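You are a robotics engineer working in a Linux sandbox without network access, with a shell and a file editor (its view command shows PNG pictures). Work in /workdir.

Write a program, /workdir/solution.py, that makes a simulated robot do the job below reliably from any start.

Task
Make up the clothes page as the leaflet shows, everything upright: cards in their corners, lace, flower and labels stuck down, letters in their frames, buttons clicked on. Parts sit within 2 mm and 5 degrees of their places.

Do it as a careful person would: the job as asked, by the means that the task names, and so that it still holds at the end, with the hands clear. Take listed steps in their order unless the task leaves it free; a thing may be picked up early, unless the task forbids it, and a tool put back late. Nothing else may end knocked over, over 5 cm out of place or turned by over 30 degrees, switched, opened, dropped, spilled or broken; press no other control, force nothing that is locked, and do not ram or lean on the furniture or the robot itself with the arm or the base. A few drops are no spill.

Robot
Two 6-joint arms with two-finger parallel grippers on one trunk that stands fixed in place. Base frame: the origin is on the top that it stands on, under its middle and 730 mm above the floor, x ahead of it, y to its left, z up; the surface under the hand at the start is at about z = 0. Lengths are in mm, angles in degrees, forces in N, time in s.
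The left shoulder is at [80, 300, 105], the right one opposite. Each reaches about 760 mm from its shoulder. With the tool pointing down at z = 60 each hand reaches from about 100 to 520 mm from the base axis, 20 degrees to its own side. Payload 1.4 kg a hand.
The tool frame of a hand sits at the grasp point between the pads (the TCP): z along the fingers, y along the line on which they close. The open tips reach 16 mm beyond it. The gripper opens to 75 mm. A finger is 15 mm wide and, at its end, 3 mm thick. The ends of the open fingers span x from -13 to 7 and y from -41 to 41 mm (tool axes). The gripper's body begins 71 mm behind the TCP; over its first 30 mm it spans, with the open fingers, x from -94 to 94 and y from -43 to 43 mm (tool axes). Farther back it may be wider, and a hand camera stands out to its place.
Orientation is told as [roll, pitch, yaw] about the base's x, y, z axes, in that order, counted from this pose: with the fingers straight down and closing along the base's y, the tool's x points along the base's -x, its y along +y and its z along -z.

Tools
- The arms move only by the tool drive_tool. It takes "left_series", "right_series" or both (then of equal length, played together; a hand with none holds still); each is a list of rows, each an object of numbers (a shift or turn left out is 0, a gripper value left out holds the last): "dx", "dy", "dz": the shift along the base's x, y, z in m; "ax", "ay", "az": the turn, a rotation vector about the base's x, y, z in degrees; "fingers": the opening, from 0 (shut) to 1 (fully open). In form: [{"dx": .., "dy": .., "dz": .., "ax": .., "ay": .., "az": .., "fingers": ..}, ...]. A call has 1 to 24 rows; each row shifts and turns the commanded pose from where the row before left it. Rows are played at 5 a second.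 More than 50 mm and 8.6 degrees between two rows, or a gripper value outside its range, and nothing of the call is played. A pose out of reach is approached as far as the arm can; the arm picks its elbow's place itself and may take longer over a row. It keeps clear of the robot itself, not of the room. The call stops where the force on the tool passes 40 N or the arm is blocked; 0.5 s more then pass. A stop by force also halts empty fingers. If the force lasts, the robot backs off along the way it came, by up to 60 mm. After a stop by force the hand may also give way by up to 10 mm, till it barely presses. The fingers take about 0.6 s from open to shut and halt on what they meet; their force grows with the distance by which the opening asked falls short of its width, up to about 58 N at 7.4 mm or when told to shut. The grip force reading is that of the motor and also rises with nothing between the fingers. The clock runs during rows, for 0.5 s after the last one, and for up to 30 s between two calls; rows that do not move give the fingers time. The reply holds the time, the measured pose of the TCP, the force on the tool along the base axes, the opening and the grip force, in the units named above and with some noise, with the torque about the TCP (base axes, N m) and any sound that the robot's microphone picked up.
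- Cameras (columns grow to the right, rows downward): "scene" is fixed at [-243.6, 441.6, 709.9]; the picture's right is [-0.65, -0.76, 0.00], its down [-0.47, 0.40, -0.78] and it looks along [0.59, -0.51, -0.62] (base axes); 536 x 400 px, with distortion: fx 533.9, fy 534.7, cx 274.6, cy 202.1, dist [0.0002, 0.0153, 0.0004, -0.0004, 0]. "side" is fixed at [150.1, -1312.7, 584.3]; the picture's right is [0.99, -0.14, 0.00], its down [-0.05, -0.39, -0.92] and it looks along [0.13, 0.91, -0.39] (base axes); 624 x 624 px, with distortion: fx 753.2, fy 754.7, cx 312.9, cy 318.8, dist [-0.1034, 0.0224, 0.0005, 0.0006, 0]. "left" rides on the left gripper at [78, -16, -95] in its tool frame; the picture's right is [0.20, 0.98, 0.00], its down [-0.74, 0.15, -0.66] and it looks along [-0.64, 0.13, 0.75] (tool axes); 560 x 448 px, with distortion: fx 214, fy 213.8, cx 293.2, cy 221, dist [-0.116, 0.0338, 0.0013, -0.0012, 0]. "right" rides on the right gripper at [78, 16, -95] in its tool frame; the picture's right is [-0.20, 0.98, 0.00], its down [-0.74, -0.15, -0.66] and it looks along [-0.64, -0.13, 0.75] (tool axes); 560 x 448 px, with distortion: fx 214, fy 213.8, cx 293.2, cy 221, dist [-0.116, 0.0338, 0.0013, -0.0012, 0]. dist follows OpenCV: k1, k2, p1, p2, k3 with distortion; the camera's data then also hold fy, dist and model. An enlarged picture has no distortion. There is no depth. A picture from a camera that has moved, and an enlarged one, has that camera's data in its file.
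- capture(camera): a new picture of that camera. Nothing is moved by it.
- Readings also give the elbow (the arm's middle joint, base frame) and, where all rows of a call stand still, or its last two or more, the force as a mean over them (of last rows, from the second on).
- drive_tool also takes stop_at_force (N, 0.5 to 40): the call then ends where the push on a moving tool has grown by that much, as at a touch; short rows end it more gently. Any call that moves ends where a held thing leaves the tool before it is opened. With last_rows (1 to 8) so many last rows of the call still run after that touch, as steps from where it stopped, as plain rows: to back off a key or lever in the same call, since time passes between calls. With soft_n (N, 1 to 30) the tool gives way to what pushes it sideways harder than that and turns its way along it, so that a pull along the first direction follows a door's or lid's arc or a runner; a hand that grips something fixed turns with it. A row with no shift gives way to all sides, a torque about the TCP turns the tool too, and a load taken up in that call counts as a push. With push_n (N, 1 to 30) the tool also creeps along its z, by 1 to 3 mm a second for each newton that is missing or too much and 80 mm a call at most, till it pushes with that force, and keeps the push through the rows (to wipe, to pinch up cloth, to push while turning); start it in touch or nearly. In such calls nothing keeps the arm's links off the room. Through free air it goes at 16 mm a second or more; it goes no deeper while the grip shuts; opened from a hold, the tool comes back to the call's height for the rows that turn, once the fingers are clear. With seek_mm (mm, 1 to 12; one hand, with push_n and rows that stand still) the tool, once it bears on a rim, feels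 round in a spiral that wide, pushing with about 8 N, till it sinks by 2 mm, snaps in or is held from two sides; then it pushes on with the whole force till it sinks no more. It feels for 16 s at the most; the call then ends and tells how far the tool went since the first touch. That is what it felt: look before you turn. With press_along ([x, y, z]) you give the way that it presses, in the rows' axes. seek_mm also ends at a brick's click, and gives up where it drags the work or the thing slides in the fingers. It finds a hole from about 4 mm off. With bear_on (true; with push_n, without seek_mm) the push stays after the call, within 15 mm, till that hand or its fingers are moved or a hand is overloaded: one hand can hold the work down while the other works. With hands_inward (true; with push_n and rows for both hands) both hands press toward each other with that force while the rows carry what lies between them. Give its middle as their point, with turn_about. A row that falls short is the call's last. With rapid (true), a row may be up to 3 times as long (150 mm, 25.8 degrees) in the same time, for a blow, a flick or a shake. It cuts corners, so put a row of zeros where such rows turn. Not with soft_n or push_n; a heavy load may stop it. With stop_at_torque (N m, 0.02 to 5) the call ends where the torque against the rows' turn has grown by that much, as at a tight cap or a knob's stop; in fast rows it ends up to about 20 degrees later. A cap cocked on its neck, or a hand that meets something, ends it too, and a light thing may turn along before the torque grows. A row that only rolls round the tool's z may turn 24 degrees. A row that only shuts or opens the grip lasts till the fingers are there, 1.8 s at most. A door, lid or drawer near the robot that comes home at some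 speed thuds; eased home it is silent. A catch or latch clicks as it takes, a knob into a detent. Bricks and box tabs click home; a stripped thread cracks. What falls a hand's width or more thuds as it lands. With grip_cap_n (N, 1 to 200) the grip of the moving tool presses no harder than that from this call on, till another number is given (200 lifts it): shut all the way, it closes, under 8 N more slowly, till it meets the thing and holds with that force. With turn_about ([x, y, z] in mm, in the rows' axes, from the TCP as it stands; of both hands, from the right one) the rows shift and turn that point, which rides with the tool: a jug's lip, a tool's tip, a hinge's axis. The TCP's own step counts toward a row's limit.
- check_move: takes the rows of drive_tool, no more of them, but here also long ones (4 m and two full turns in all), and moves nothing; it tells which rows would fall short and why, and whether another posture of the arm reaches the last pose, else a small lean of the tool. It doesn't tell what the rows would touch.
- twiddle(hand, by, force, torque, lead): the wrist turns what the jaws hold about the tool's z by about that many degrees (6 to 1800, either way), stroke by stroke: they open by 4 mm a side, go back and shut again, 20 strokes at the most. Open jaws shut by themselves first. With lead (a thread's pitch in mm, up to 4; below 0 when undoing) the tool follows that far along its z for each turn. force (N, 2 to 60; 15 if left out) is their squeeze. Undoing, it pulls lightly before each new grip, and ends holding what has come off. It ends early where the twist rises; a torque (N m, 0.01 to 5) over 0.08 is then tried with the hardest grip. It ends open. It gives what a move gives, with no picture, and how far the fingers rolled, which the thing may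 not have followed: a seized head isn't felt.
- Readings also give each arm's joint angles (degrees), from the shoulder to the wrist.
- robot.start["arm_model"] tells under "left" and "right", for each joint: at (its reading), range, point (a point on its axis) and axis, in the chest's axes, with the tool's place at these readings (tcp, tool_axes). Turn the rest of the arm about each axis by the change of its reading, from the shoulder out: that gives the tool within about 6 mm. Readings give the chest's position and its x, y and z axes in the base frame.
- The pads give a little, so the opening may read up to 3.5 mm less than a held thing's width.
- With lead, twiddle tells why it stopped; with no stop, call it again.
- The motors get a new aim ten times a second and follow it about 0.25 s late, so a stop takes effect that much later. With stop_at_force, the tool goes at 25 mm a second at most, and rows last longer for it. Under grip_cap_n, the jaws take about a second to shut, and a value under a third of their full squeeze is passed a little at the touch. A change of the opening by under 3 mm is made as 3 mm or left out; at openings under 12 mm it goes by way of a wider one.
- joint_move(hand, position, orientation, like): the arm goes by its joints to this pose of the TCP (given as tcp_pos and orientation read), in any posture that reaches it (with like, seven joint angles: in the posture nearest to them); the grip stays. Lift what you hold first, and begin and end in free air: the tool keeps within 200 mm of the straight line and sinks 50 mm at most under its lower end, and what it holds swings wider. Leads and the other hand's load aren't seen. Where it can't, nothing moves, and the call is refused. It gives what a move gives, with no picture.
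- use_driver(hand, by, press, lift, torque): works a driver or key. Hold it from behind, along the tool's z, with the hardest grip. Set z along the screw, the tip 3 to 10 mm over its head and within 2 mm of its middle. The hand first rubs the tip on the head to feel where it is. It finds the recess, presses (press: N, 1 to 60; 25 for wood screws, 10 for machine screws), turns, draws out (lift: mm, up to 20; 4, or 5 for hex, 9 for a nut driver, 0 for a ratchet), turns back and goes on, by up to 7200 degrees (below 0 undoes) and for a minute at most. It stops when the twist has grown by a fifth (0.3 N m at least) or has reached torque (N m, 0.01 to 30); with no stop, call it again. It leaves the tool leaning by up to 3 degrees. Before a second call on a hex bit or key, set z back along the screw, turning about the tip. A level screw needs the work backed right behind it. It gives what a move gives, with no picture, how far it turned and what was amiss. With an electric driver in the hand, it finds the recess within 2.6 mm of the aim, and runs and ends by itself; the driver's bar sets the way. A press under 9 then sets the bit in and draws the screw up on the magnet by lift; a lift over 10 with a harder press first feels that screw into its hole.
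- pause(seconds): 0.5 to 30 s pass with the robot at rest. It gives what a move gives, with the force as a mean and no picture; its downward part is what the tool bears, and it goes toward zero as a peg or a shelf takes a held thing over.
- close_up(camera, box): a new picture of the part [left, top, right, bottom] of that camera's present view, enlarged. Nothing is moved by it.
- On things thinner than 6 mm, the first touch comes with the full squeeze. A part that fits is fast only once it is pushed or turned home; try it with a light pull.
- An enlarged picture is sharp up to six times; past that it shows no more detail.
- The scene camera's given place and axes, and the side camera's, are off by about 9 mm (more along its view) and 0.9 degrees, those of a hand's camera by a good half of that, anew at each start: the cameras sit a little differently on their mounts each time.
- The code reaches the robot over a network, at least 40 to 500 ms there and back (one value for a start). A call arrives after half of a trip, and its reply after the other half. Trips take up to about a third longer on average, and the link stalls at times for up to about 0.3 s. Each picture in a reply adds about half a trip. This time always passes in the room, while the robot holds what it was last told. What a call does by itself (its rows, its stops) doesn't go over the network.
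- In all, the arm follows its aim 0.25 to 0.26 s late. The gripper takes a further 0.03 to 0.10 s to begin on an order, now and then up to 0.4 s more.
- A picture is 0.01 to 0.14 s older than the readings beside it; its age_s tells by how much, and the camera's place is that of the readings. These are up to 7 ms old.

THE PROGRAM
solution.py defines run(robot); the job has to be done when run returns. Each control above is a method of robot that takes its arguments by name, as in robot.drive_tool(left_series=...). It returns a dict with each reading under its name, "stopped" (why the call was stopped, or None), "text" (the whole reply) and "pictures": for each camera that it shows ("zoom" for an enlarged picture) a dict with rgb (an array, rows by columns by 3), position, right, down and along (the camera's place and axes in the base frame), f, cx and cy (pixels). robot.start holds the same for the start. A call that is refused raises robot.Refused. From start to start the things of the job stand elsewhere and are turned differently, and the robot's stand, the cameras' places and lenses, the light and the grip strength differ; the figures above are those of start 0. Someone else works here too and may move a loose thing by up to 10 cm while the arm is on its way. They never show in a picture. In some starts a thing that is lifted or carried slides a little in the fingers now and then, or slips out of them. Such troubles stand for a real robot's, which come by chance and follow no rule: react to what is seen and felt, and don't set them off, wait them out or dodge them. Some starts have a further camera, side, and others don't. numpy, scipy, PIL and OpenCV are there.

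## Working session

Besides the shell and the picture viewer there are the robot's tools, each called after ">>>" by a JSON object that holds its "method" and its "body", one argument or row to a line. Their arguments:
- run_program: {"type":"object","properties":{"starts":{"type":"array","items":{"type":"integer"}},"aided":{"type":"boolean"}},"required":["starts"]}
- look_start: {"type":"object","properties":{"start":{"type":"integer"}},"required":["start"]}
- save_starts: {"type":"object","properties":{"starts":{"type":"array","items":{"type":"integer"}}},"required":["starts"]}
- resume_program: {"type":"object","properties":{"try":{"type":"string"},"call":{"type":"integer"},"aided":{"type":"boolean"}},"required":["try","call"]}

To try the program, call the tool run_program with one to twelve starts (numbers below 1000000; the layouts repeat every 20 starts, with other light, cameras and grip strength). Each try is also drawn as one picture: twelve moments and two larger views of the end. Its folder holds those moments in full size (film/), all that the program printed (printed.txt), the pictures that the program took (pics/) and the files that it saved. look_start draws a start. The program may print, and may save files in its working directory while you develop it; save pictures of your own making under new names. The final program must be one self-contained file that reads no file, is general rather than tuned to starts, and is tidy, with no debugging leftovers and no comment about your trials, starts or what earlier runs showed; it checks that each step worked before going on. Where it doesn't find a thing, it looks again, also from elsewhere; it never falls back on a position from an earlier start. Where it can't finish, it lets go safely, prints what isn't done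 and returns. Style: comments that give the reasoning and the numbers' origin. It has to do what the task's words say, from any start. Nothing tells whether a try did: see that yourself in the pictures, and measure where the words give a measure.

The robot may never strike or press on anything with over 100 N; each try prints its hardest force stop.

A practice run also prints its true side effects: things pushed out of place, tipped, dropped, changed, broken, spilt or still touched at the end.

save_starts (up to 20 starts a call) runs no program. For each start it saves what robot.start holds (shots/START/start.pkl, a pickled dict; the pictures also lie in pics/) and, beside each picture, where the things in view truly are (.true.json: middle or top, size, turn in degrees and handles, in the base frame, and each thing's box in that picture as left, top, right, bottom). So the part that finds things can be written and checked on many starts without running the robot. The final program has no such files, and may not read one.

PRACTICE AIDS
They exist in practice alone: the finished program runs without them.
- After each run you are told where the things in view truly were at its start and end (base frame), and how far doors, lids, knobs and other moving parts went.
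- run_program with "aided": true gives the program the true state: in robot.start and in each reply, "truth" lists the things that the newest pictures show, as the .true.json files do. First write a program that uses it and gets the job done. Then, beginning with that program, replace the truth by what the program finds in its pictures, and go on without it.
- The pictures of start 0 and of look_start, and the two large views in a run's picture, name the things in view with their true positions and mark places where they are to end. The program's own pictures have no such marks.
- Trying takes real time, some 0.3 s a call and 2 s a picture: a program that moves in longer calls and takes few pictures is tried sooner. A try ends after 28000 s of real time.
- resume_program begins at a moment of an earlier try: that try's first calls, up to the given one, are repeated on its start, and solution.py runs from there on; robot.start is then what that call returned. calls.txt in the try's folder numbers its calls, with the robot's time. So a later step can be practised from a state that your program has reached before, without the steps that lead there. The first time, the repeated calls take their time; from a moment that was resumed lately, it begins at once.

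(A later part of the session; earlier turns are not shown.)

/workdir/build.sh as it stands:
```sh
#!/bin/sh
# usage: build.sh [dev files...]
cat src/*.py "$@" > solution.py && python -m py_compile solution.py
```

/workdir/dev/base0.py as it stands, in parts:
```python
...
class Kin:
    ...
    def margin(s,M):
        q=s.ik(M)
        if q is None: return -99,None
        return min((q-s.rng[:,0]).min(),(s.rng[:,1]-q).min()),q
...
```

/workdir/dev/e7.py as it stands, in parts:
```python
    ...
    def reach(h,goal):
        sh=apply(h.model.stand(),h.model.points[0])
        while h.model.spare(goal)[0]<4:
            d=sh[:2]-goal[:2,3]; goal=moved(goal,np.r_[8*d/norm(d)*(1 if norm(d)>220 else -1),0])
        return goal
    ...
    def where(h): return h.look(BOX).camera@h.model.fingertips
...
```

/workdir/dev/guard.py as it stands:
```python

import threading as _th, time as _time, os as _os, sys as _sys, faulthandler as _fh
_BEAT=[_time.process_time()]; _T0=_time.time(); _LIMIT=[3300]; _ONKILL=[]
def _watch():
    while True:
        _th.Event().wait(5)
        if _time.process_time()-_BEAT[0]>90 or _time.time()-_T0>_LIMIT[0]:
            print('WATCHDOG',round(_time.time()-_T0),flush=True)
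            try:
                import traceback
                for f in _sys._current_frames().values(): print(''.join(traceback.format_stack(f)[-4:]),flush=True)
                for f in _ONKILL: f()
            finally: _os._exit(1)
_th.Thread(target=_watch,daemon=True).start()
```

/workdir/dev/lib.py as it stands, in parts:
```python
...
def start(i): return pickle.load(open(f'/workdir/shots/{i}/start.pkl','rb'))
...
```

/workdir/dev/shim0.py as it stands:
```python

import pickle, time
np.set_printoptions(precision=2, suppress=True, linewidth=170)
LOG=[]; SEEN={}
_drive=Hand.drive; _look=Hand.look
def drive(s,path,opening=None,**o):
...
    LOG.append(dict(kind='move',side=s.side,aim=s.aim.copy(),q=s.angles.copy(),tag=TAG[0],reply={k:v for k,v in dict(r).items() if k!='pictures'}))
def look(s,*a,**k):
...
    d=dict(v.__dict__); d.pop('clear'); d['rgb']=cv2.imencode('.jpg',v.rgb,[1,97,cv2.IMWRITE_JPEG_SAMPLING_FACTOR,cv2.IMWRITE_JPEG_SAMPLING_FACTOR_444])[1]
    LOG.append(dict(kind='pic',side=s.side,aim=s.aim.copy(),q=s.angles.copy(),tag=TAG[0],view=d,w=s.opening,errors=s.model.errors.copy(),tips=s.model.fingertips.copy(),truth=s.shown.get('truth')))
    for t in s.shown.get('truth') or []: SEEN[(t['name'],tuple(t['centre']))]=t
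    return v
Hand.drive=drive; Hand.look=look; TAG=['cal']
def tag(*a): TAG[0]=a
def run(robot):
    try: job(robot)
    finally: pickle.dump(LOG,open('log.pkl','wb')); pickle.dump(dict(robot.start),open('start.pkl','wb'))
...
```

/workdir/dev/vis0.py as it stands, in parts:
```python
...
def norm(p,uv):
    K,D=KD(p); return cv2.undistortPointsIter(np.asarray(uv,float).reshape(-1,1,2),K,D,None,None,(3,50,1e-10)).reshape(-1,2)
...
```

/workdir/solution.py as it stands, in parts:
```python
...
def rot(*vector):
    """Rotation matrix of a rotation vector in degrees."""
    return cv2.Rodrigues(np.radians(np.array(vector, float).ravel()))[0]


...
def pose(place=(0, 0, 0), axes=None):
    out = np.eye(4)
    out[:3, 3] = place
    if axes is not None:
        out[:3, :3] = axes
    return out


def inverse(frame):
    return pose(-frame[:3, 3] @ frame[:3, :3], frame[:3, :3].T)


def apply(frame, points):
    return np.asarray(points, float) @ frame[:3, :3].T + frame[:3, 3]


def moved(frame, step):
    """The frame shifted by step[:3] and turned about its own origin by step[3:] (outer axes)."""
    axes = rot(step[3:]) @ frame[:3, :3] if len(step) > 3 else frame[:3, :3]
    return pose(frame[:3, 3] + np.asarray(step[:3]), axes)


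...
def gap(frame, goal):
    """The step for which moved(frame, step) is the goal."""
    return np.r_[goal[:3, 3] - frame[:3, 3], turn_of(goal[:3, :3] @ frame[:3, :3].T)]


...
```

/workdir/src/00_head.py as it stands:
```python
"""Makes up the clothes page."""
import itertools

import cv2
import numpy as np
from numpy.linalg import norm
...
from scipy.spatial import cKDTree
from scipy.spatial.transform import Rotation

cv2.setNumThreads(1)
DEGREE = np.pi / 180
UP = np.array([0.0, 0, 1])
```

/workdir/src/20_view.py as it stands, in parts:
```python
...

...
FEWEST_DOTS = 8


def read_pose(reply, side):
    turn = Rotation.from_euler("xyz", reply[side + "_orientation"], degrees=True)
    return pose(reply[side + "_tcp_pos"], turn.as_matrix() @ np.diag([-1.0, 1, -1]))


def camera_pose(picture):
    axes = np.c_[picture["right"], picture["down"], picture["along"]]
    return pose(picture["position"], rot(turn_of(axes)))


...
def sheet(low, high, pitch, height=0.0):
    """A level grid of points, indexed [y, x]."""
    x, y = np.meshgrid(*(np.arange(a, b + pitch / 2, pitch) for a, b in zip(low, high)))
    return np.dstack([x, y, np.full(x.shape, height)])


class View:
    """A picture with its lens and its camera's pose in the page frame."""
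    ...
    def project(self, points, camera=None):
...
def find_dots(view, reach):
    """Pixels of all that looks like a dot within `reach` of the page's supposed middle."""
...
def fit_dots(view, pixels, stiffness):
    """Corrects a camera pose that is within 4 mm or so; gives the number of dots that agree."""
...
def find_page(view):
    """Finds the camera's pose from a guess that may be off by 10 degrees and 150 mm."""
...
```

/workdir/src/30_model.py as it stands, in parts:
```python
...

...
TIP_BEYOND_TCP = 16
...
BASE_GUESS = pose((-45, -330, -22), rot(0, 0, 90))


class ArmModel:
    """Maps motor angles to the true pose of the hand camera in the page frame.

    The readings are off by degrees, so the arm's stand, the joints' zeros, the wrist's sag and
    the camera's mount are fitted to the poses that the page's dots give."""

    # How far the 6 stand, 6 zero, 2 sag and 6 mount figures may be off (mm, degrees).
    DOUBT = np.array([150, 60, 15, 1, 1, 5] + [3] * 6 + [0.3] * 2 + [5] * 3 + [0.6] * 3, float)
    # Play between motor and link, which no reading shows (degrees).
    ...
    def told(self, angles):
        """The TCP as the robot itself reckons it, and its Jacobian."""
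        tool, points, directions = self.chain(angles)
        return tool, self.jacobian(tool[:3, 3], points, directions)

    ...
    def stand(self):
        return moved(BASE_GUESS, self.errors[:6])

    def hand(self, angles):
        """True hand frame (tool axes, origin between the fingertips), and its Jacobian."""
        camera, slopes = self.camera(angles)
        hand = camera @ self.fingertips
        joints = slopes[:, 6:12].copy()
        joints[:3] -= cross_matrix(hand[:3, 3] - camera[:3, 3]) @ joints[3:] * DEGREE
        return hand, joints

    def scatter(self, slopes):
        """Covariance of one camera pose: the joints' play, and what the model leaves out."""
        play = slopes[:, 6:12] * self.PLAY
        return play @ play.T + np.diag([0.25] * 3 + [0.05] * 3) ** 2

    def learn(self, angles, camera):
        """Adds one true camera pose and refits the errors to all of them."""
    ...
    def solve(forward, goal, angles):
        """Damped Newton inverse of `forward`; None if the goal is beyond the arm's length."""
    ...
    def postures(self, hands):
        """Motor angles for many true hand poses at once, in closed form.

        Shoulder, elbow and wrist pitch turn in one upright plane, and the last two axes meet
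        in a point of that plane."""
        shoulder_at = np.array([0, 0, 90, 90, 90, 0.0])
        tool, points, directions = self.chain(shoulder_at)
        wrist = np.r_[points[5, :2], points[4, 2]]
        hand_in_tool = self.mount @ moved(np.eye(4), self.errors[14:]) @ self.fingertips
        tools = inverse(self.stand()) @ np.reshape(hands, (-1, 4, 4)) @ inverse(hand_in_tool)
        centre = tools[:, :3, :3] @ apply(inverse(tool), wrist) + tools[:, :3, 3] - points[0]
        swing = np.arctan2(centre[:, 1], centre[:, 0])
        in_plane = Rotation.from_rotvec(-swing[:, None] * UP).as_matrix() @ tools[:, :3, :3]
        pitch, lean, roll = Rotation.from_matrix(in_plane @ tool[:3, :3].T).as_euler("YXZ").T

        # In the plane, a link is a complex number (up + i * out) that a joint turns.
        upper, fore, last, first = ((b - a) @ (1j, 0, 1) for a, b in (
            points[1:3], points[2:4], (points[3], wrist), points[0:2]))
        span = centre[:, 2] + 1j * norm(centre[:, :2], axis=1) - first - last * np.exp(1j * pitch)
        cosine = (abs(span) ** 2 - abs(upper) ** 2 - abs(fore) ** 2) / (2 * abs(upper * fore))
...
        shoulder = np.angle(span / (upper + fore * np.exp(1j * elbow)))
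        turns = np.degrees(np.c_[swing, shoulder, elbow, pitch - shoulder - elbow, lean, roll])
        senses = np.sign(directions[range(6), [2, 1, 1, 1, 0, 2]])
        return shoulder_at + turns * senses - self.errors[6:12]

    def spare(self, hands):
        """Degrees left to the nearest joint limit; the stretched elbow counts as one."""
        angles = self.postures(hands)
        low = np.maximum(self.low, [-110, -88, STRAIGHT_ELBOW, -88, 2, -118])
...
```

View /workdir/v/a.png

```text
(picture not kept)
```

```bash
cd /workdir && cat > src/15_kit.py <<'E'


# ---------------------------------------------------------------------------------------------
# The kit. Page frame: origin on the page's middle, X to the reader's right, Y away, Z up.
# Places are those that the leaflet draws; sizes and heights are those of the kit's pieces.
# ---------------------------------------------------------------------------------------------

TABLE, MAT, STAND = -21, -3, 7
MAT_AREA = (-385, -130), (385, 170)
PAGE_AREA = (-101, -101), (101, 101)
STOPS = [((-48, 102), (48, 113)), ((-48, -113), (48, -102)),
         ((102, -48), (113, 48)), ((-113, -48), (-102, 48))]
STOP_HEIGHT, RIM_HEIGHT, STUD_HEIGHT = 5, 2.5, 4
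SLOTS = {"outfit": (-57, 26), "floral": (29, 26), "style": (-57, -54), "brands": (29, -54)}
FRAMES = [(x, 80) for x in range(-75, 76, 25)]
STUDS = [(86, y) for y in (46, 6, -34, -74)]
SIGNS = np.array([(1, 1), (-1, 1), (-1, -1), (1, -1)])


def bar(middle, half):
    return np.subtract(middle, half), np.add(middle, half)


# The legs of the photo corners, and the walls of the letter frames.
RIMS = ([bar(slot + sign * offset, half) for slot in SLOTS.values() for sign in SIGNS
         for offset, half in (((40, 25), (1.3, 7)), ((34.5, 30.5), (7, 1.3)))]
        + [bar(frame + sign * np.array(offset), half) for frame in FRAMES for sign in (1, -1)
           for offset, half in (((11, 0), (1.3, 12)), ((0, 11), (12, 1.3)))])

# The page's polka dots: 23 rows, every other one shifted by half a step.
DOT_PITCH = 8.989
DOTS = np.array([(x, 99.16 - DOT_PITCH * row, 0) for row in range(23)
                 for x in np.arange(-92.39 - DOT_PITCH / 2 * (row % 2), 99, DOT_PITCH)])
DOT_TREE = cKDTree(DOTS)
E
python - <<'E'
s=open('/workdir/src/20_view.py').read()
s=s.replace('''def read_pose(reply, side):''','''BLACK = 5          # added to pixel values, so that grain in the dark does not pass for colour
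FEWEST_DOTS = 8


def read_pose(reply, side):''')
open('/workdir/src/20_view.py','w').write(s)
s=open('/workdir/src/30_model.py').read()
s=s.replace('''class ArmModel:''','''JOINTS = [0, 1, 3, 4, 5, 6]    # the third of the seven readings is a filler
TIP_BEYOND_TCP = 16
STRAIGHT_ELBOW = 30            # nearer to straight, the elbow has little leverage left
# Where the search for the page begins: in the middle of the space that both hands reach.
BASE_GUESS = pose((-45, -330, -22), rot(0, 0, 90))


class ArmModel:''')
s=s.replace('''        elbow = np.arccos(np.where(abs(cosine) < 1, cosine, np.nan)) - np.angle(fore / upper)''','''        elbow = np.arccos(np.clip(cosine, -1, 1)) - np.angle(fore / upper)''')
s=s.replace('''in closed form; NaN beyond reach.''','''in closed form.''')
s=s.replace('''        return np.nan_to_num(np.minimum(angles - low, self.high - angles).min(axis=1), nan=-90)''','''        return np.minimum(angles - low, self.high - angles).min(axis=1)''')
open('/workdir/src/30_model.py','w').write(s)
E
cat > src/40_room.py <<'E'


# ---------------------------------------------------------------------------------------------
# What the hand must keep clear of
# ---------------------------------------------------------------------------------------------

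FULL_OPENING = 75
FINGER_FRONT, FINGER_BACK = 5.7, -6.5    # the flat end of a finger, along the hand's x


def finger(opening, heights):
    """Points on the finger at +y, at these heights over its end. It is a plate with one upright
    edge and one at 45 degrees, 3 mm thick at the end and 24 mm at the root."""
    return np.array([(x, opening / 2 + y, -h) for h in heights
                     for x in np.linspace(FINGER_BACK - h, FINGER_FRONT, 3)
                     for y in (0, np.interp(h, (0, 28, 66), (2.8, 8, 24)))])


def hull(opening):
    """Points on the outside of fingers, gripper body, camera and wrist, in the hand frame."""
    one = finger(opening, (0, 3, 6, 10, 15, 21, 28, 36, 46, 56, 66))
    body = itertools.product((-94, -60, -27, 6), np.linspace(-1, 1, 4) * max(45, opening / 2 + 24), (-72,))
    camera = itertools.product((55, 105), (-40, 0, 40), (-88, -140))
    wrist = itertools.product((-100, -44, 12), (-50, 50), (-180,))
    return np.vstack([one, one * (1, -1, 1), *body, *camera, *wrist])


class Room:
    """Height maps of the work place, one cell to the millimetre."""

    LOW, HIGH = np.array([-600, -330]), np.array([640, 400])

    def __init__(self, parts):
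        self.parts = parts
        self.floor = np.full((self.HIGH - self.LOW + 1)[::-1], TABLE, np.float32)
        for areas, height in (([MAT_AREA], MAT), ([PAGE_AREA], 0), (STOPS, STOP_HEIGHT), (RIMS, RIM_HEIGHT),
                              ([bar(stud, 2) for stud in STUDS], STUD_HEIGHT)):
            for low, high in areas:
                cv2.rectangle(self.floor, self.cells(low), self.cells(high), height, -1)
        self.clutter = self.floor.copy()

    def cells(self, points):
        return np.int32(np.clip(np.asarray(points)[..., :2] + 0.5, self.LOW, self.HIGH) - self.LOW)

    def under(self, heights, points):
        cells = self.cells(points)
        return heights[cells[..., 1], cells[..., 0]]

    def heights(self, margin, without=None):
        """The map with all known parts on it, each thing grown sideways by the margin."""
        heights = self.clutter.copy()
        known = [part.corners() for part in self.parts if part.pose is not None and part is not without]
        for corners in sorted(known, key=lambda points: points[:, 2].max()):
            cv2.fillConvexPoly(heights, cv2.convexHull(self.cells(corners)), corners[:, 2].max())
        return cv2.dilate(np.maximum(heights, self.clutter), np.ones((2 * margin + 1,) * 2, np.uint8))

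    def headroom(self, heights, frames, points):
        """For each frame, how far its points could sink before one touches."""
        frames = np.float32(frames).reshape(-1, 4, 4)
        placed = np.float32(points) @ frames[:, :3, :3].transpose(0, 2, 1) + frames[:, None, :3, 3]
        return (placed[..., 2] - self.under(heights, placed)).min(axis=1)
E
cat > src/50_hand.py <<'E'


# ---------------------------------------------------------------------------------------------
# One arm with its gripper and camera
# ---------------------------------------------------------------------------------------------

# The motors hold like springs of 80 N m/rad (arm) and 10 N m/rad (wrist); here in N mm/degree^2.
STIFFNESS = np.array([80, 80, 80, 10, 10, 10]) * 1000 * DEGREE ** 2
SHOULDER = np.eye(6)[1]


def pointing(place, yaw, tilt=0.0, lean=0.0):
    """Hand pose. At yaw 0 the jaws close along X and the camera looks on from -Y; a positive
    tilt lowers the camera's side."""
    down = np.array([[0, -1, 0], [-1, 0, 0], [0, 0, -1.0]])
    return pose(place, rot(0, 0, yaw) @ rot(0, lean, 0) @ rot(tilt, 0, 0) @ down)


class Hand:
    def __init__(self, robot, side, room):
        self.robot, self.side, self.room = robot, side, room
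        self.outward = 1 if side == "right" else -1
        self.model = ArmModel(robot.start, side)
        self.lens = View(robot.start["pictures"][side], np.eye(4))
        self.read(robot.start)
        self.aim = self.angles.copy()
        self.lag = np.zeros(6)
        self.load = np.zeros((0, 3))

    def read(self, reply):
        rough = np.array(reply[self.side + "_joint angles"])[JOINTS]
        exact = self.model.solve(self.model.told, read_pose(reply, self.side), rough)
        self.angles = rough if exact is None else exact
        self.opening = reply[self.side + "_gripper_width"]
        self.reply = reply

    def drive(self, path, opening=None, **options):
        """Leads the motors' aim through these angles, one row each."""
        rows, last = [], self.model.told(self.aim)[0]
        for angles in path:
            tool = self.model.told(angles)[0]
            step = gap(last, tool)
            count = int(max(norm(step[:3]) / 49, norm(step[3:]) / 8.5)) + 1
            values = np.r_[step[:3] / 1000, step[3:]] / count
            rows += [dict(zip(("dx", "dy", "dz", "ax", "ay", "az"), values.tolist())) for _ in range(count)]
            last = tool
        if opening is not None:
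            rows[0]["fingers"] = float(np.clip(opening / FULL_OPENING, 0, 1))
        self.aim = np.array(path[-1])
        for first in range(0, len(rows), 24):
            self.read(self.robot.drive_tool(**{self.side + "_series": rows[first:first + 24]}, **options))

    def travel(self, goal, opening=None):
        """Goes to a pose in free air, by the joints, lifted at the shoulder over what is in the way."""
        end = self.model.postures(goal)[0]
        step = gap(self.model.hand(self.aim)[0], goal)
        count = int(max(norm(step[:3]) / 35, np.abs(end - self.aim).max() / 7.5, norm(step[3:]) / 7.5)) + 2
        path = np.linspace(self.aim, end, 3 * count + 1)
        hands, slopes = zip(*map(self.model.hand, path))
        points = np.vstack([hull(max(self.opening, opening or 0)), self.load])
        short = np.clip(14 - self.room.headroom(self.room.heights(10), hands, points), 0, 80)
        lift = np.minimum(np.maximum.accumulate(short), np.maximum.accumulate(short[::-1])[::-1])
        lift = maximum_filter1d(lift, 7) / np.array(slopes)[:, 2, 1]
        path = list((path + np.outer(lift, SHOULDER))[::3])
        self.drive(path[:int(lift[0] < -1)] + path + [end] * 2, opening)

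    def look(self, box=None, learn=True):
        if box is None:
            self.shown = self.robot.capture(camera=self.side); picture = self.shown["pictures"][self.side]
        else:
            self.shown = self.robot.close_up(camera=self.side, box=[int(b) for b in box]); picture = self.shown["pictures"]["zoom"]
        tool = camera_pose(picture) @ inverse(self.model.mount)
        self.angles = self.model.solve(self.model.told, tool, self.angles)
        camera, slopes = self.model.camera(self.angles)
        view = View(picture, camera)
        if not self.model.sightings:
            view.dots = 99 * find_page(view)
        else:
            doubt = self.model.scatter(slopes) + slopes @ self.model.doubt @ slopes.T
            if len(self.model.sightings) < 5:
                find_page(view)
            view.dots = fit_dots(view, find_dots(view, 104), np.linalg.inv(doubt))
        view.miss = gap(camera, view.camera)
        if learn and view.dots > 30:
            self.model.learn(self.angles, view.camera)
        return view

    def box(self, points, margin=8):
        """The zoom box that shows these points of the room."""
        pixels = self.lens.project(points, self.model.camera(self.angles)[0])
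        low, high = pixels.min(axis=0) - margin, pixels.max(axis=0) + margin
        half = self.lens.size / 2 * np.clip(((high - low) / self.lens.size).max(), 1 / 6, 0.7)
        middle = np.clip((low + high) / 2, half, self.lens.size - half)
        return np.r_[middle - half, middle + half]

    def vantage(self, spot, height, yaw, freedom=30):
        """The best hand pose that can be had for looking down on a spot, past the fingers, from
        about this height and side; None if there is none."""
        turns = list(itertools.product(np.arange(-freedom, freedom + 1, 15), (-10, 0, 10, 20, 30, 40)))
        shifts = list(itertools.product((0.15, 0.35, 0.55, 0.8, 1.1), (0, -25, 25, 50)))
        eye = inverse(self.model.fingertips)[:3, 3]
        hands, costs = [], []
        for turn, tilt in turns:
            axes = pointing(spot, yaw + turn, tilt)[:3, :3]
            ahead = rot(0, 0, yaw + turn)[:, 1]
            for slant, extra in shifts:
                if 2 < np.degrees(np.arctan(slant)) - tilt < 24:
                    hands.append(pose(spot + (height + extra) * (UP - slant * ahead) - axes @ eye, axes))
                    costs.append(abs(turn) / 4 + abs(tilt) / 2 + 40 * abs(slant - 0.35) + abs(extra) / 2)
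        room = self.room.headroom(self.room.heights(8), hands, np.vstack([hull(self.opening), self.load]))
        costs = np.where((self.model.spare(hands) > 3) & (room > 15), costs, np.inf)
        return hands[costs.argmin()] if np.isfinite(costs.min()) else None

    def calibrate(self):
        out = self.outward
        for x, y, z, yaw, tilt, lean in ((50, -40, 80, 10, 0, 0), (20, -50, 65, 0, 0, 0), (70, -20, 65, 50, 10, 8),
                                         (60, 0, 50, 95, 25, 0), (50, 20, 50, 135, 0, -8), (30, 0, 40, 90, -10, 0),
                                         (20, -20, 40, 40, 25, -10), (10, -30, 50, -40, -5, 10),
                                         (0, -10, 50, -55, 20, 0), (0, 0, 35, 0, 25, 0)):
            goal = pointing((out * x, y, z), out * yaw, tilt, out * lean)
            nearer = [moved(goal, (out * 8 * k, -6 * k, 0)) for k in range(25)]
            reached = self.model.spare(nearer) > 4
            if reached.any():
                self.travel(nearer[reached.argmax()], 12)
                self.look([130, 20, 460, 284])

    def park(self):
        foot = apply(self.model.stand(), self.model.points[0])
        self.travel(pointing((foot[0] + self.outward * 150, foot[1] + 150, 120), -self.outward * 45, 15))
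E
sed -i 's/^from scipy.spatial import cKDTree/from scipy.ndimage import gaussian_filter1d, maximum_filter1d\nfrom scipy.spatial import cKDTree/' src/00_head.py
python - <<'E'
s=open('/workdir/dev/shim0.py').read()
s=s.replace("    _drive(s,path,opening,**o); r=s.reply","    _drive(s,path,opening,**o); r=s.reply; _BEAT[0]=time.process_time()").replace("    v=_look(s,*a,**k)\n","    v=_look(s,*a,**k); _BEAT[0]=time.process_time()\n")
s+="_ONKILL.append(lambda: pickle.dump(LOG,open('log.pkl','wb')))\n"
open('/workdir/dev/shim0.py','w').write(s)
E
cat > dev/e8.py <<'E'
_LIMIT[0]=1500
def job(robot):
    Y=[t for t in robot.start['truth'] if t['name']=='style card'][0]['centre'][1]-205
    def P(c): return np.array([Y-c[1],c[0]-338,c[2]-21.0])
    room=Room([]); G=sheet(room.LOW,room.HIGH,1)
    room.clutter=np.float32(np.maximum(room.clutter,np.where(abs(G[...,0])<260,(G[...,1]-190)*1.8-21,-21))); room.clutter[G[...,0]>450]=30
    room.clutter=np.maximum(room.clutter,12); del G
    L,R=Hand(robot,'left',room),Hand(robot,'right',room)
    things=[(t['name'],P(t['centre']),max(t['size'])) for t in robot.start['truth']]
    L.park()
    for h,o in ((R,1),(L,-1)):
        tag('cal'); h.calibrate(); m=h.model
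        m.fingertips=inverse(m.mount@moved(np.eye(4),m.errors[14:]))@pose((0,0,16))
        tag('tips'); h.travel(pointing((-14+o*43,-72,27),0),38); h.look([240,155,360,251])
        spots=np.array([(o*x,y,-3.) for x,y in ((100,140),(130,-10),(130,-150),(360,-150),(360,0),(330,150))])
        for k,s in enumerate(spots):
            g=h.vantage(s,210,o*(10 if k<3 else -5))
            if g is None: print('no vantage',s); continue
            tag('survey',k); h.travel(g,12); h.look()
            for i,(n,c,d) in enumerate(things):
                if o*c[0]>0 and norm(spots-c,axis=1).argmin()==k:
                    tag('far',i); h.look(h.box(c+np.c_[SIGNS*(d/2+6),np.zeros(4)]),learn=False)
        for i,(n,c,d) in sorted(enumerate(things),key=lambda t:-abs(t[1][1][0])):
            if o*c[0]>0:
                g=h.vantage(c,135,(o*70 if i<6 else 0 if i<9 else 45*(i%3-1)),45)
                if g is None: print('no vantage',n,c); continue
                tag('near',i); h.travel(g,min(75,d+14)); h.look(h.box(c+np.c_[SIGNS*(d/2+6),np.zeros(4)]),learn=False)
        if h is R:
            for x in (330,200):
                tag('buttons',x); g=h.vantage(np.array([x,-140,-10.]),160,70,45)
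                if g is not None:
                    h.travel(g,12)
                    for b in ([60,0,310,200],[270,0,520,200]): h.look(b,learn=False)
            tag('leaf'); h.travel(h.vantage(np.array([130,130,0.]),200,0),75); h.look([225,150,385,278],learn=False)
        tag('park'); h.park()
    print('cpu',round(time.process_time()),'wall',round(time.time()-_T0))
E
./build.sh dev/guard.py dev/shim0.py dev/e8.py; grep -n "while" solution.py
```

```text
625:    while True:
```

>>> {"method": "run_program", "body": {
  "starts": [1,2,6,7,9,12,14,16,18],
  "aided": true
}}

```text
start 1: the program ran to its end; ended at 181 s after 127 calls; force stops 0; side effects: none; picture: runs/010_start1/film.png
truly, at the start (base frame, mm): outfit card middle [453.0, 135.0, 28.0], turned -90.0 degrees; floral card middle [353.0, 260.0, 28.0], turned -90.0 degrees; style card middle [353.0, 135.0, 28.0], turned -90.0 degrees; brands card middle [453.0, 260.0, 28.0], turned -90.0 degrees; lace trim middle [258.0, 240.0, 27.0], turned -90.0 degrees; peach flower middle [258.0, 125.0, 33.0], turned -90.0 degrees; clothing label middle [338.0, -330.0, 28.0], turned -90.0 degrees; clothing label middle [338.0, -415.0, 28.0], turned -90.0 degrees; clothing label middle [338.0, -245.0, 28.0], turned -90.0 degrees; letter tile middle [388.0, -490.0, 6.0], turned -57.0 degrees; letter tile middle [509.0, -431.0, 24.0], turned 76.0 degrees; letter tile middle [480.0, -368.0, 24.0], turned 6.0 degrees; letter tile middle [379.0, -200.0, 24.0], turned -77.0 degrees; letter tile middle [429.0, -423.0, 24.0], turned 19.0 degrees; letter tile middle [484.0, -258.0, 24.0], turned 179.0 degrees; letter tile middle [466.0, -331.0, 24.0], turned 87.0 degrees
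truly, at the end (base frame, mm): outfit card middle [453.0, 135.0, 28.0], turned -90.0 degrees; floral card middle [353.0, 260.0, 28.0], turned -90.0 degrees; style card middle [353.0, 135.0, 28.0], turned -90.0 degrees; brands card middle [453.0, 260.0, 28.0], turned -90.0 degrees; lace trim middle [258.0, 240.0, 27.0], turned -90.0 degrees; peach flower middle [258.0, 125.0, 33.0], turned -90.0 degrees; clothing label middle [338.0, -330.0, 28.0], turned -90.0 degrees; clothing label middle [338.0, -415.0, 28.0], turned -90.0 degrees; clothing label middle [338.0, -245.0, 28.0], turned -90.0 degrees; letter tile middle [388.0, -490.0, 6.0], turned -57.0 degrees; letter tile middle [491.0, -407.0, 24.0], turned 78.0 degrees; letter tile middle [480.0, -368.0, 24.0], turned 6.0 degrees; letter tile middle [379.0, -200.0, 24.0], turned -77.0 degrees; letter tile middle [429.0, -423.0, 24.0], turned 19.0 degrees; letter tile middle [484.0, -258.0, 24.0], turned 179.0 degrees; letter tile middle [466.0, -331.0, 24.0], turned 87.0 degrees
cpu 6 wall 135

start 2: the program ran to its end; ended at 233 s after 127 calls; force stops 0; side effects: none; picture: runs/010_start2/film.png
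truly, at the start (base frame, mm): outfit card middle [453.0, 185.0, 28.0], turned -90.0 degrees; floral card middle [353.0, 310.0, 28.0], turned -90.0 degrees; style card middle [353.0, 185.0, 28.0], turned -90.0 degrees; brands card middle [453.0, 310.0, 28.0], turned -90.0 degrees; lace trim middle [258.0, 290.0, 27.0], turned -90.0 degrees; peach flower middle [258.0, 175.0, 33.0], turned -90.0 degrees; clothing label middle [338.0, -280.0, 28.0], turned -90.0 degrees; clothing label middle [338.0, -365.0, 28.0], turned -90.0 degrees; clothing label middle [338.0, -195.0, 28.0], turned -90.0 degrees; letter tile middle [525.0, -270.0, 9.0], turned -121.0 degrees; letter tile middle [297.0, -425.0, 9.0], turned -102.0 degrees; letter tile middle [480.0, -359.0, 24.0], turned -42.0 degrees; letter tile middle [377.0, -199.0, 24.0], turned -113.0 degrees; letter tile middle [499.0, -398.0, 24.0], turned 13.0 degrees; letter tile middle [494.0, -148.0, 24.0], turned -104.0 degrees; letter tile middle [460.0, -268.0, 24.0], turned 86.0 degrees
truly, at the end (base frame, mm): outfit card middle [453.0, 185.0, 28.0], turned -90.0 degrees; floral card middle [353.0, 310.0, 28.0], turned -90.0 degrees; style card middle [353.0, 185.0, 28.0], turned -90.0 degrees; brands card middle [453.0, 310.0, 28.0], turned -90.0 degrees; lace trim middle [258.0, 290.0, 27.0], turned -90.0 degrees; peach flower middle [258.0, 175.0, 33.0], turned -90.0 degrees; clothing label middle [338.0, -280.0, 28.0], turned -90.0 degrees; clothing label middle [338.0, -365.0, 28.0], turned -90.0 degrees; clothing label middle [338.0, -195.0, 28.0], turned -90.0 degrees; letter tile middle [525.0, -270.0, 9.0], turned -121.0 degrees; letter tile middle [297.0, -425.0, 9.0], turned -102.0 degrees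; letter tile middle [480.0, -359.0, 24.0], turned -42.0 degrees; letter tile middle [377.0, -199.0, 24.0], turned -113.0 degrees; letter tile middle [499.0, -398.0, 24.0], turned 13.0 degrees; letter tile middle [494.0, -148.0, 24.0], turned -104.0 degrees; letter tile middle [460.0, -268.0, 24.0], turned 86.0 degrees
cpu 7 wall 165

start 6: the program ran to its end; ended at 184 s after 125 calls; force stops 0; side effects: none; picture: runs/010_start6/film.png
truly, at the start (base frame, mm): outfit card middle [453.0, 135.0, 28.0], turned -90.0 degrees; floral card middle [353.0, 260.0, 28.0], turned -90.0 degrees; style card middle [353.0, 135.0, 28.0], turned -90.0 degrees; brands card middle [453.0, 260.0, 28.0], turned -90.0 degrees; lace trim middle [258.0, 240.0, 27.0], turned -90.0 degrees; peach flower middle [258.0, 125.0, 33.0], turned -90.0 degrees; clothing label middle [338.0, -330.0, 28.0], turned -90.0 degrees; clothing label middle [338.0, -415.0, 28.0], turned -90.0 degrees; clothing label middle [338.0, -245.0, 28.0], turned -90.0 degrees; letter tile middle [451.0, -526.0, 6.0], turned -159.0 degrees; letter tile middle [429.0, -396.0, 24.0], turned 146.0 degrees; letter tile middle [484.0, -473.0, 10.0], turned 119.0 degrees; letter tile middle [484.0, 48.0, 24.0], turned -136.0 degrees; letter tile middle [478.0, -381.0, 24.0], turned 32.0 degrees; letter tile middle [494.0, -189.0, 24.0], turned 109.0 degrees; letter tile middle [402.0, -350.0, 24.0], turned -18.0 degrees
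truly, at the end (base frame, mm): outfit card middle [453.0, 135.0, 28.0], turned -90.0 degrees; floral card middle [353.0, 260.0, 28.0], turned -90.0 degrees; style card middle [353.0, 135.0, 28.0], turned -90.0 degrees; brands card middle [453.0, 260.0, 28.0], turned -90.0 degrees; lace trim middle [258.0, 240.0, 27.0], turned -90.0 degrees; peach flower middle [258.0, 125.0, 33.0], turned -90.0 degrees; clothing label middle [338.0, -330.0, 28.0], turned -90.0 degrees; clothing label middle [338.0, -415.0, 28.0], turned -90.0 degrees; clothing label middle [338.0, -245.0, 28.0], turned -90.0 degrees; letter tile middle [451.0, -526.0, 6.0], turned -159.0 degrees; letter tile middle [429.0, -396.0, 24.0], turned 146.0 degrees; letter tile middle [484.0, -473.0, 10.0], turned 119.0 degrees; letter tile middle [484.0, 48.0, 24.0], turned -136.0 degrees; letter tile middle [478.0, -381.0, 24.0], turned 32.0 degrees; letter tile middle [494.0, -189.0, 24.0], turned 109.0 degrees; letter tile middle [402.0, -350.0, 24.0], turned -18.0 degrees
cpu 6 wall 143

start 7: the program ran to its end; ended at 198 s after 128 calls; force stops 0; side effects: none; picture: runs/010_start7/film.png
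truly, at the start (base frame, mm): outfit card middle [453.0, 135.0, 28.0], turned -90.0 degrees; floral card middle [353.0, 260.0, 28.0], turned -90.0 degrees; style card middle [353.0, 135.0, 28.0], turned -90.0 degrees; brands card middle [453.0, 260.0, 28.0], turned -90.0 degrees; lace trim middle [258.0, 240.0, 27.0], turned -90.0 degrees; peach flower middle [258.0, 125.0, 33.0], turned -90.0 degrees; clothing label middle [338.0, -330.0, 28.0], turned -90.0 degrees; clothing label middle [338.0, -415.0, 28.0], turned -90.0 degrees; clothing label middle [338.0, -245.0, 28.0], turned -90.0 degrees; letter tile middle [478.0, -438.0, 24.0], turned 111.0 degrees; letter tile middle [433.0, -477.0, 6.0], turned -65.0 degrees; letter tile middle [472.0, -360.0, 24.0], turned -33.0 degrees; letter tile middle [494.0, -124.0, 24.0], turned 22.0 degrees; letter tile middle [524.0, -394.0, 9.0], turned -47.0 degrees; letter tile middle [463.0, -50.0, 24.0], turned -77.0 degrees; letter tile middle [496.0, -313.0, 24.0], turned 76.0 degrees
truly, at the end (base frame, mm): outfit card middle [453.0, 135.0, 28.0], turned -90.0 degrees; floral card middle [353.0, 260.0, 28.0], turned -90.0 degrees; style card middle [353.0, 135.0, 28.0], turned -90.0 degrees; brands card middle [453.0, 260.0, 28.0], turned -90.0 degrees; lace trim middle [258.0, 240.0, 27.0], turned -90.0 degrees; peach flower middle [258.0, 125.0, 33.0], turned -90.0 degrees; clothing label middle [338.0, -330.0, 28.0], turned -90.0 degrees; clothing label middle [338.0, -415.0, 28.0], turned -90.0 degrees; clothing label middle [338.0, -245.0, 28.0], turned -90.0 degrees; letter tile middle [478.0, -438.0, 24.0], turned 111.0 degrees; letter tile middle [433.0, -477.0, 6.0], turned -65.0 degrees; letter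 tile middle [472.0, -360.0, 24.0], turned -33.0 degrees; letter tile middle [494.0, -124.0, 24.0], turned 22.0 degrees; letter tile middle [524.0, -394.0, 9.0], turned -47.0 degrees; letter tile middle [463.0, -50.0, 24.0], turned -77.0 degrees; letter tile middle [496.0, -313.0, 24.0], turned 76.0 degrees
cpu 6 wall 148

start 9: the program ran to its end; ended at 212 s after 125 calls; force stops 0; side effects: none; picture: runs/010_start9/film.png
truly, at the start (base frame, mm): outfit card middle [453.0, 85.0, 28.0], turned -90.0 degrees; floral card middle [353.0, 210.0, 28.0], turned -90.0 degrees; style card middle [353.0, 85.0, 28.0], turned -90.0 degrees; brands card middle [453.0, 210.0, 28.0], turned -90.0 degrees; lace trim middle [258.0, 190.0, 27.0], turned -90.0 degrees; peach flower middle [258.0, 75.0, 33.0], turned -90.0 degrees; clothing label middle [338.0, -380.0, 28.0], turned -90.0 degrees; clothing label middle [338.0, -465.0, 28.0], turned -90.0 degrees; clothing label middle [338.0, -295.0, 28.0], turned -90.0 degrees; letter tile middle [443.0, -535.0, 6.0], turned 88.0 degrees; letter tile middle [389.0, -488.0, 24.0], turned -131.0 degrees; letter tile middle [385.0, -392.0, 24.0], turned -41.0 degrees; letter tile middle [435.0, 21.0, 24.0], turned -144.0 degrees; letter tile middle [504.0, -454.0, 24.0], turned 31.0 degrees; letter tile middle [502.0, -74.0, 24.0], turned 115.0 degrees; letter tile middle [402.0, -352.0, 24.0], turned -116.0 degrees
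truly, at the end (base frame, mm): outfit card middle [453.0, 85.0, 28.0], turned -90.0 degrees; floral card middle [353.0, 210.0, 28.0], turned -90.0 degrees; style card middle [353.0, 85.0, 28.0], turned -90.0 degrees; brands card middle [453.0, 210.0, 28.0], turned -90.0 degrees; lace trim middle [258.0, 190.0, 27.0], turned -90.0 degrees; peach flower middle [258.0, 75.0, 33.0], turned -90.0 degrees; clothing label middle [338.0, -380.0, 28.0], turned -90.0 degrees; clothing label middle [338.0, -465.0, 28.0], turned -90.0 degrees; clothing label middle [338.0, -295.0, 28.0], turned -90.0 degrees; letter tile middle [443.0, -535.0, 6.0], turned 88.0 degrees; letter tile middle [438.0, -419.0, 24.0], turned -131.0 degrees; letter tile middle [385.0, -392.0, 24.0], turned -41.0 degrees; letter tile middle [435.0, 21.0, 24.0], turned -144.0 degrees; letter tile middle [504.0, -454.0, 24.0], turned 31.0 degrees; letter tile middle [502.0, -74.0, 24.0], turned 115.0 degrees; letter tile middle [402.0, -352.0, 24.0], turned -116.0 degrees
cpu 6 wall 149

start 12: the program ran to its end; ended at 218 s after 125 calls; force stops 0; side effects: none; picture: runs/010_start12/film.png
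truly, at the start (base frame, mm): outfit card middle [453.0, 85.0, 28.0], turned -90.0 degrees; floral card middle [353.0, 210.0, 28.0], turned -90.0 degrees; style card middle [353.0, 85.0, 28.0], turned -90.0 degrees; brands card middle [453.0, 210.0, 28.0], turned -90.0 degrees; lace trim middle [258.0, 190.0, 27.0], turned -90.0 degrees; peach flower middle [258.0, 75.0, 33.0], turned -90.0 degrees; clothing label middle [338.0, -380.0, 28.0], turned -90.0 degrees; clothing label middle [338.0, -465.0, 28.0], turned -90.0 degrees; clothing label middle [338.0, -295.0, 28.0], turned -90.0 degrees; letter tile middle [463.0, -501.0, 24.0], turned -127.0 degrees; letter tile middle [455.0, -440.0, 24.0], turned -119.0 degrees; letter tile middle [412.0, -369.0, 24.0], turned -55.0 degrees; letter tile middle [464.0, -88.0, 24.0], turned -65.0 degrees; letter tile middle [536.0, -509.0, 9.0], turned 69.0 degrees; letter tile middle [478.0, -14.0, 24.0], turned 12.0 degrees; letter tile middle [423.0, -499.0, 24.0], turned 81.0 degrees
truly, at the end (base frame, mm): outfit card middle [453.0, 85.0, 28.0], turned -90.0 degrees; floral card middle [353.0, 210.0, 28.0], turned -90.0 degrees; style card middle [353.0, 85.0, 28.0], turned -90.0 degrees; brands card middle [453.0, 210.0, 28.0], turned -90.0 degrees; lace trim middle [258.0, 190.0, 27.0], turned -90.0 degrees; peach flower middle [258.0, 75.0, 33.0], turned -90.0 degrees; clothing label middle [338.0, -380.0, 28.0], turned -90.0 degrees; clothing label middle [338.0, -465.0, 28.0], turned -90.0 degrees; clothing label middle [338.0, -295.0, 28.0], turned -90.0 degrees; letter tile middle [463.0, -501.0, 24.0], turned -127.0 degrees; letter tile middle [455.0, -440.0, 24.0], turned -119.0 degrees; letter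 tile middle [412.0, -369.0, 24.0], turned -55.0 degrees; letter tile middle [464.0, -88.0, 24.0], turned -65.0 degrees; letter tile middle [536.0, -509.0, 9.0], turned 69.0 degrees; letter tile middle [478.0, -14.0, 24.0], turned 12.0 degrees; letter tile middle [423.0, -499.0, 24.0], turned 81.0 degrees
cpu 6 wall 150

start 14: the program ran to its end; ended at 175 s after 125 calls; force stops 0; side effects: none; picture: runs/010_start14/film.png
truly, at the start (base frame, mm): outfit card middle [453.0, 135.0, 28.0], turned -90.0 degrees; floral card middle [353.0, 260.0, 28.0], turned -90.0 degrees; style card middle [353.0, 135.0, 28.0], turned -90.0 degrees; brands card middle [453.0, 260.0, 28.0], turned -90.0 degrees; lace trim middle [258.0, 240.0, 27.0], turned -90.0 degrees; peach flower middle [258.0, 125.0, 33.0], turned -90.0 degrees; clothing label middle [338.0, -330.0, 28.0], turned -90.0 degrees; clothing label middle [338.0, -415.0, 28.0], turned -90.0 degrees; clothing label middle [338.0, -245.0, 28.0], turned -90.0 degrees; letter tile middle [371.0, -307.0, 24.0], turned -23.0 degrees; letter tile middle [387.0, -451.0, 24.0], turned -12.0 degrees; letter tile middle [502.0, -407.0, 24.0], turned -90.0 degrees; letter tile middle [472.0, -27.0, 24.0], turned 134.0 degrees; letter tile middle [317.0, -470.0, 10.0], turned -90.0 degrees; letter tile middle [476.0, -121.0, 24.0], turned 170.0 degrees; letter tile middle [456.0, -481.0, 9.0], turned -35.0 degrees
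truly, at the end (base frame, mm): outfit card middle [453.0, 135.0, 28.0], turned -90.0 degrees; floral card middle [353.0, 260.0, 28.0], turned -90.0 degrees; style card middle [353.0, 135.0, 28.0], turned -90.0 degrees; brands card middle [453.0, 260.0, 28.0], turned -90.0 degrees; lace trim middle [258.0, 240.0, 27.0], turned -90.0 degrees; peach flower middle [258.0, 125.0, 33.0], turned -90.0 degrees; clothing label middle [338.0, -330.0, 28.0], turned -90.0 degrees; clothing label middle [338.0, -415.0, 28.0], turned -90.0 degrees; clothing label middle [338.0, -245.0, 28.0], turned -90.0 degrees; letter tile middle [371.0, -307.0, 24.0], turned -23.0 degrees; letter tile middle [387.0, -451.0, 24.0], turned -12.0 degrees; letter tile middle [502.0, -407.0, 24.0], turned -90.0 degrees; letter tile middle [472.0, -27.0, 24.0], turned 134.0 degrees; letter tile middle [317.0, -470.0, 10.0], turned -90.0 degrees; letter tile middle [476.0, -121.0, 24.0], turned 170.0 degrees; letter tile middle [456.0, -481.0, 9.0], turned -35.0 degrees
cpu 6 wall 131

start 16: the program ran to its end; ended at 187 s after 127 calls; force stops 0; side effects: none; picture: runs/010_start16/film.png
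truly, at the start (base frame, mm): outfit card middle [453.0, 185.0, 28.0], turned -90.0 degrees; floral card middle [353.0, 310.0, 28.0], turned -90.0 degrees; style card middle [353.0, 185.0, 28.0], turned -90.0 degrees; brands card middle [453.0, 310.0, 28.0], turned -90.0 degrees; lace trim middle [258.0, 290.0, 27.0], turned -90.0 degrees; peach flower middle [258.0, 175.0, 33.0], turned -90.0 degrees; clothing label middle [338.0, -280.0, 28.0], turned -90.0 degrees; clothing label middle [338.0, -365.0, 28.0], turned -90.0 degrees; clothing label middle [338.0, -195.0, 28.0], turned -90.0 degrees; letter tile middle [447.0, -430.0, 9.0], turned 169.0 degrees; letter tile middle [520.0, -418.0, 6.0], turned -147.0 degrees; letter tile middle [450.0, -285.0, 24.0], turned 128.0 degrees; letter tile middle [467.0, -26.0, 24.0], turned 10.0 degrees; letter tile middle [394.0, -305.0, 24.0], turned -145.0 degrees; letter tile middle [373.0, -200.0, 24.0], turned -78.0 degrees; letter tile middle [429.0, -452.0, 6.0], turned 72.0 degrees
truly, at the end (base frame, mm): outfit card middle [453.0, 185.0, 28.0], turned -90.0 degrees; floral card middle [353.0, 310.0, 28.0], turned -90.0 degrees; style card middle [353.0, 185.0, 28.0], turned -90.0 degrees; brands card middle [453.0, 310.0, 28.0], turned -90.0 degrees; lace trim middle [258.0, 290.0, 27.0], turned -90.0 degrees; peach flower middle [258.0, 175.0, 33.0], turned -90.0 degrees; clothing label middle [338.0, -280.0, 28.0], turned -90.0 degrees; clothing label middle [338.0, -365.0, 28.0], turned -90.0 degrees; clothing label middle [338.0, -195.0, 28.0], turned -90.0 degrees; letter tile middle [447.0, -430.0, 9.0], turned 169.0 degrees; letter tile middle [520.0, -418.0, 6.0], turned -147.0 degrees; letter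 tile middle [450.0, -285.0, 24.0], turned 128.0 degrees; letter tile middle [467.0, -26.0, 24.0], turned 10.0 degrees; letter tile middle [394.0, -305.0, 24.0], turned -145.0 degrees; letter tile middle [373.0, -200.0, 24.0], turned -78.0 degrees; letter tile middle [429.0, -452.0, 6.0], turned 72.0 degrees
cpu 6 wall 137

start 18: the program ran to its end; ended at 193 s after 126 calls; force stops 0; side effects: none; picture: runs/010_start18/film.png
truly, at the start (base frame, mm): outfit card middle [453.0, 135.0, 28.0], turned -90.0 degrees; floral card middle [353.0, 260.0, 28.0], turned -90.0 degrees; style card middle [353.0, 135.0, 28.0], turned -90.0 degrees; brands card middle [453.0, 260.0, 28.0], turned -90.0 degrees; lace trim middle [258.0, 240.0, 27.0], turned -90.0 degrees; peach flower middle [258.0, 125.0, 33.0], turned -90.0 degrees; clothing label middle [338.0, -330.0, 28.0], turned -90.0 degrees; clothing label middle [338.0, -415.0, 28.0], turned -90.0 degrees; clothing label middle [338.0, -245.0, 28.0], turned -90.0 degrees; letter tile middle [334.0, -497.0, 6.0], turned 144.0 degrees; letter tile middle [394.0, -406.0, 24.0], turned -78.0 degrees; letter tile middle [440.0, -456.0, 24.0], turned 159.0 degrees; letter tile middle [497.0, -100.0, 24.0], turned -137.0 degrees; letter tile middle [442.0, -395.0, 24.0], turned 40.0 degrees; letter tile middle [470.0, -46.0, 24.0], turned -113.0 degrees; letter tile middle [525.0, -347.0, 9.0], turned 40.0 degrees
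truly, at the end (base frame, mm): outfit card middle [453.0, 135.0, 28.0], turned -90.0 degrees; floral card middle [353.0, 260.0, 28.0], turned -90.0 degrees; style card middle [353.0, 135.0, 28.0], turned -90.0 degrees; brands card middle [453.0, 260.0, 28.0], turned -90.0 degrees; lace trim middle [258.0, 240.0, 27.0], turned -90.0 degrees; peach flower middle [258.0, 125.0, 33.0], turned -90.0 degrees; clothing label middle [338.0, -330.0, 28.0], turned -90.0 degrees; clothing label middle [338.0, -415.0, 28.0], turned -90.0 degrees; clothing label middle [338.0, -245.0, 28.0], turned -90.0 degrees; letter tile middle [334.0, -497.0, 6.0], turned 144.0 degrees; letter tile middle [394.0, -406.0, 24.0], turned -78.0 degrees; letter tile middle [440.0, -456.0, 24.0], turned 159.0 degrees; letter tile middle [497.0, -100.0, 24.0], turned -137.0 degrees; letter tile middle [442.0, -395.0, 24.0], turned 40.0 degrees; letter tile middle [470.0, -46.0, 24.0], turned -113.0 degrees; letter tile middle [525.0, -347.0, 9.0], turned 40.0 degrees
cpu 6 wall 140
```

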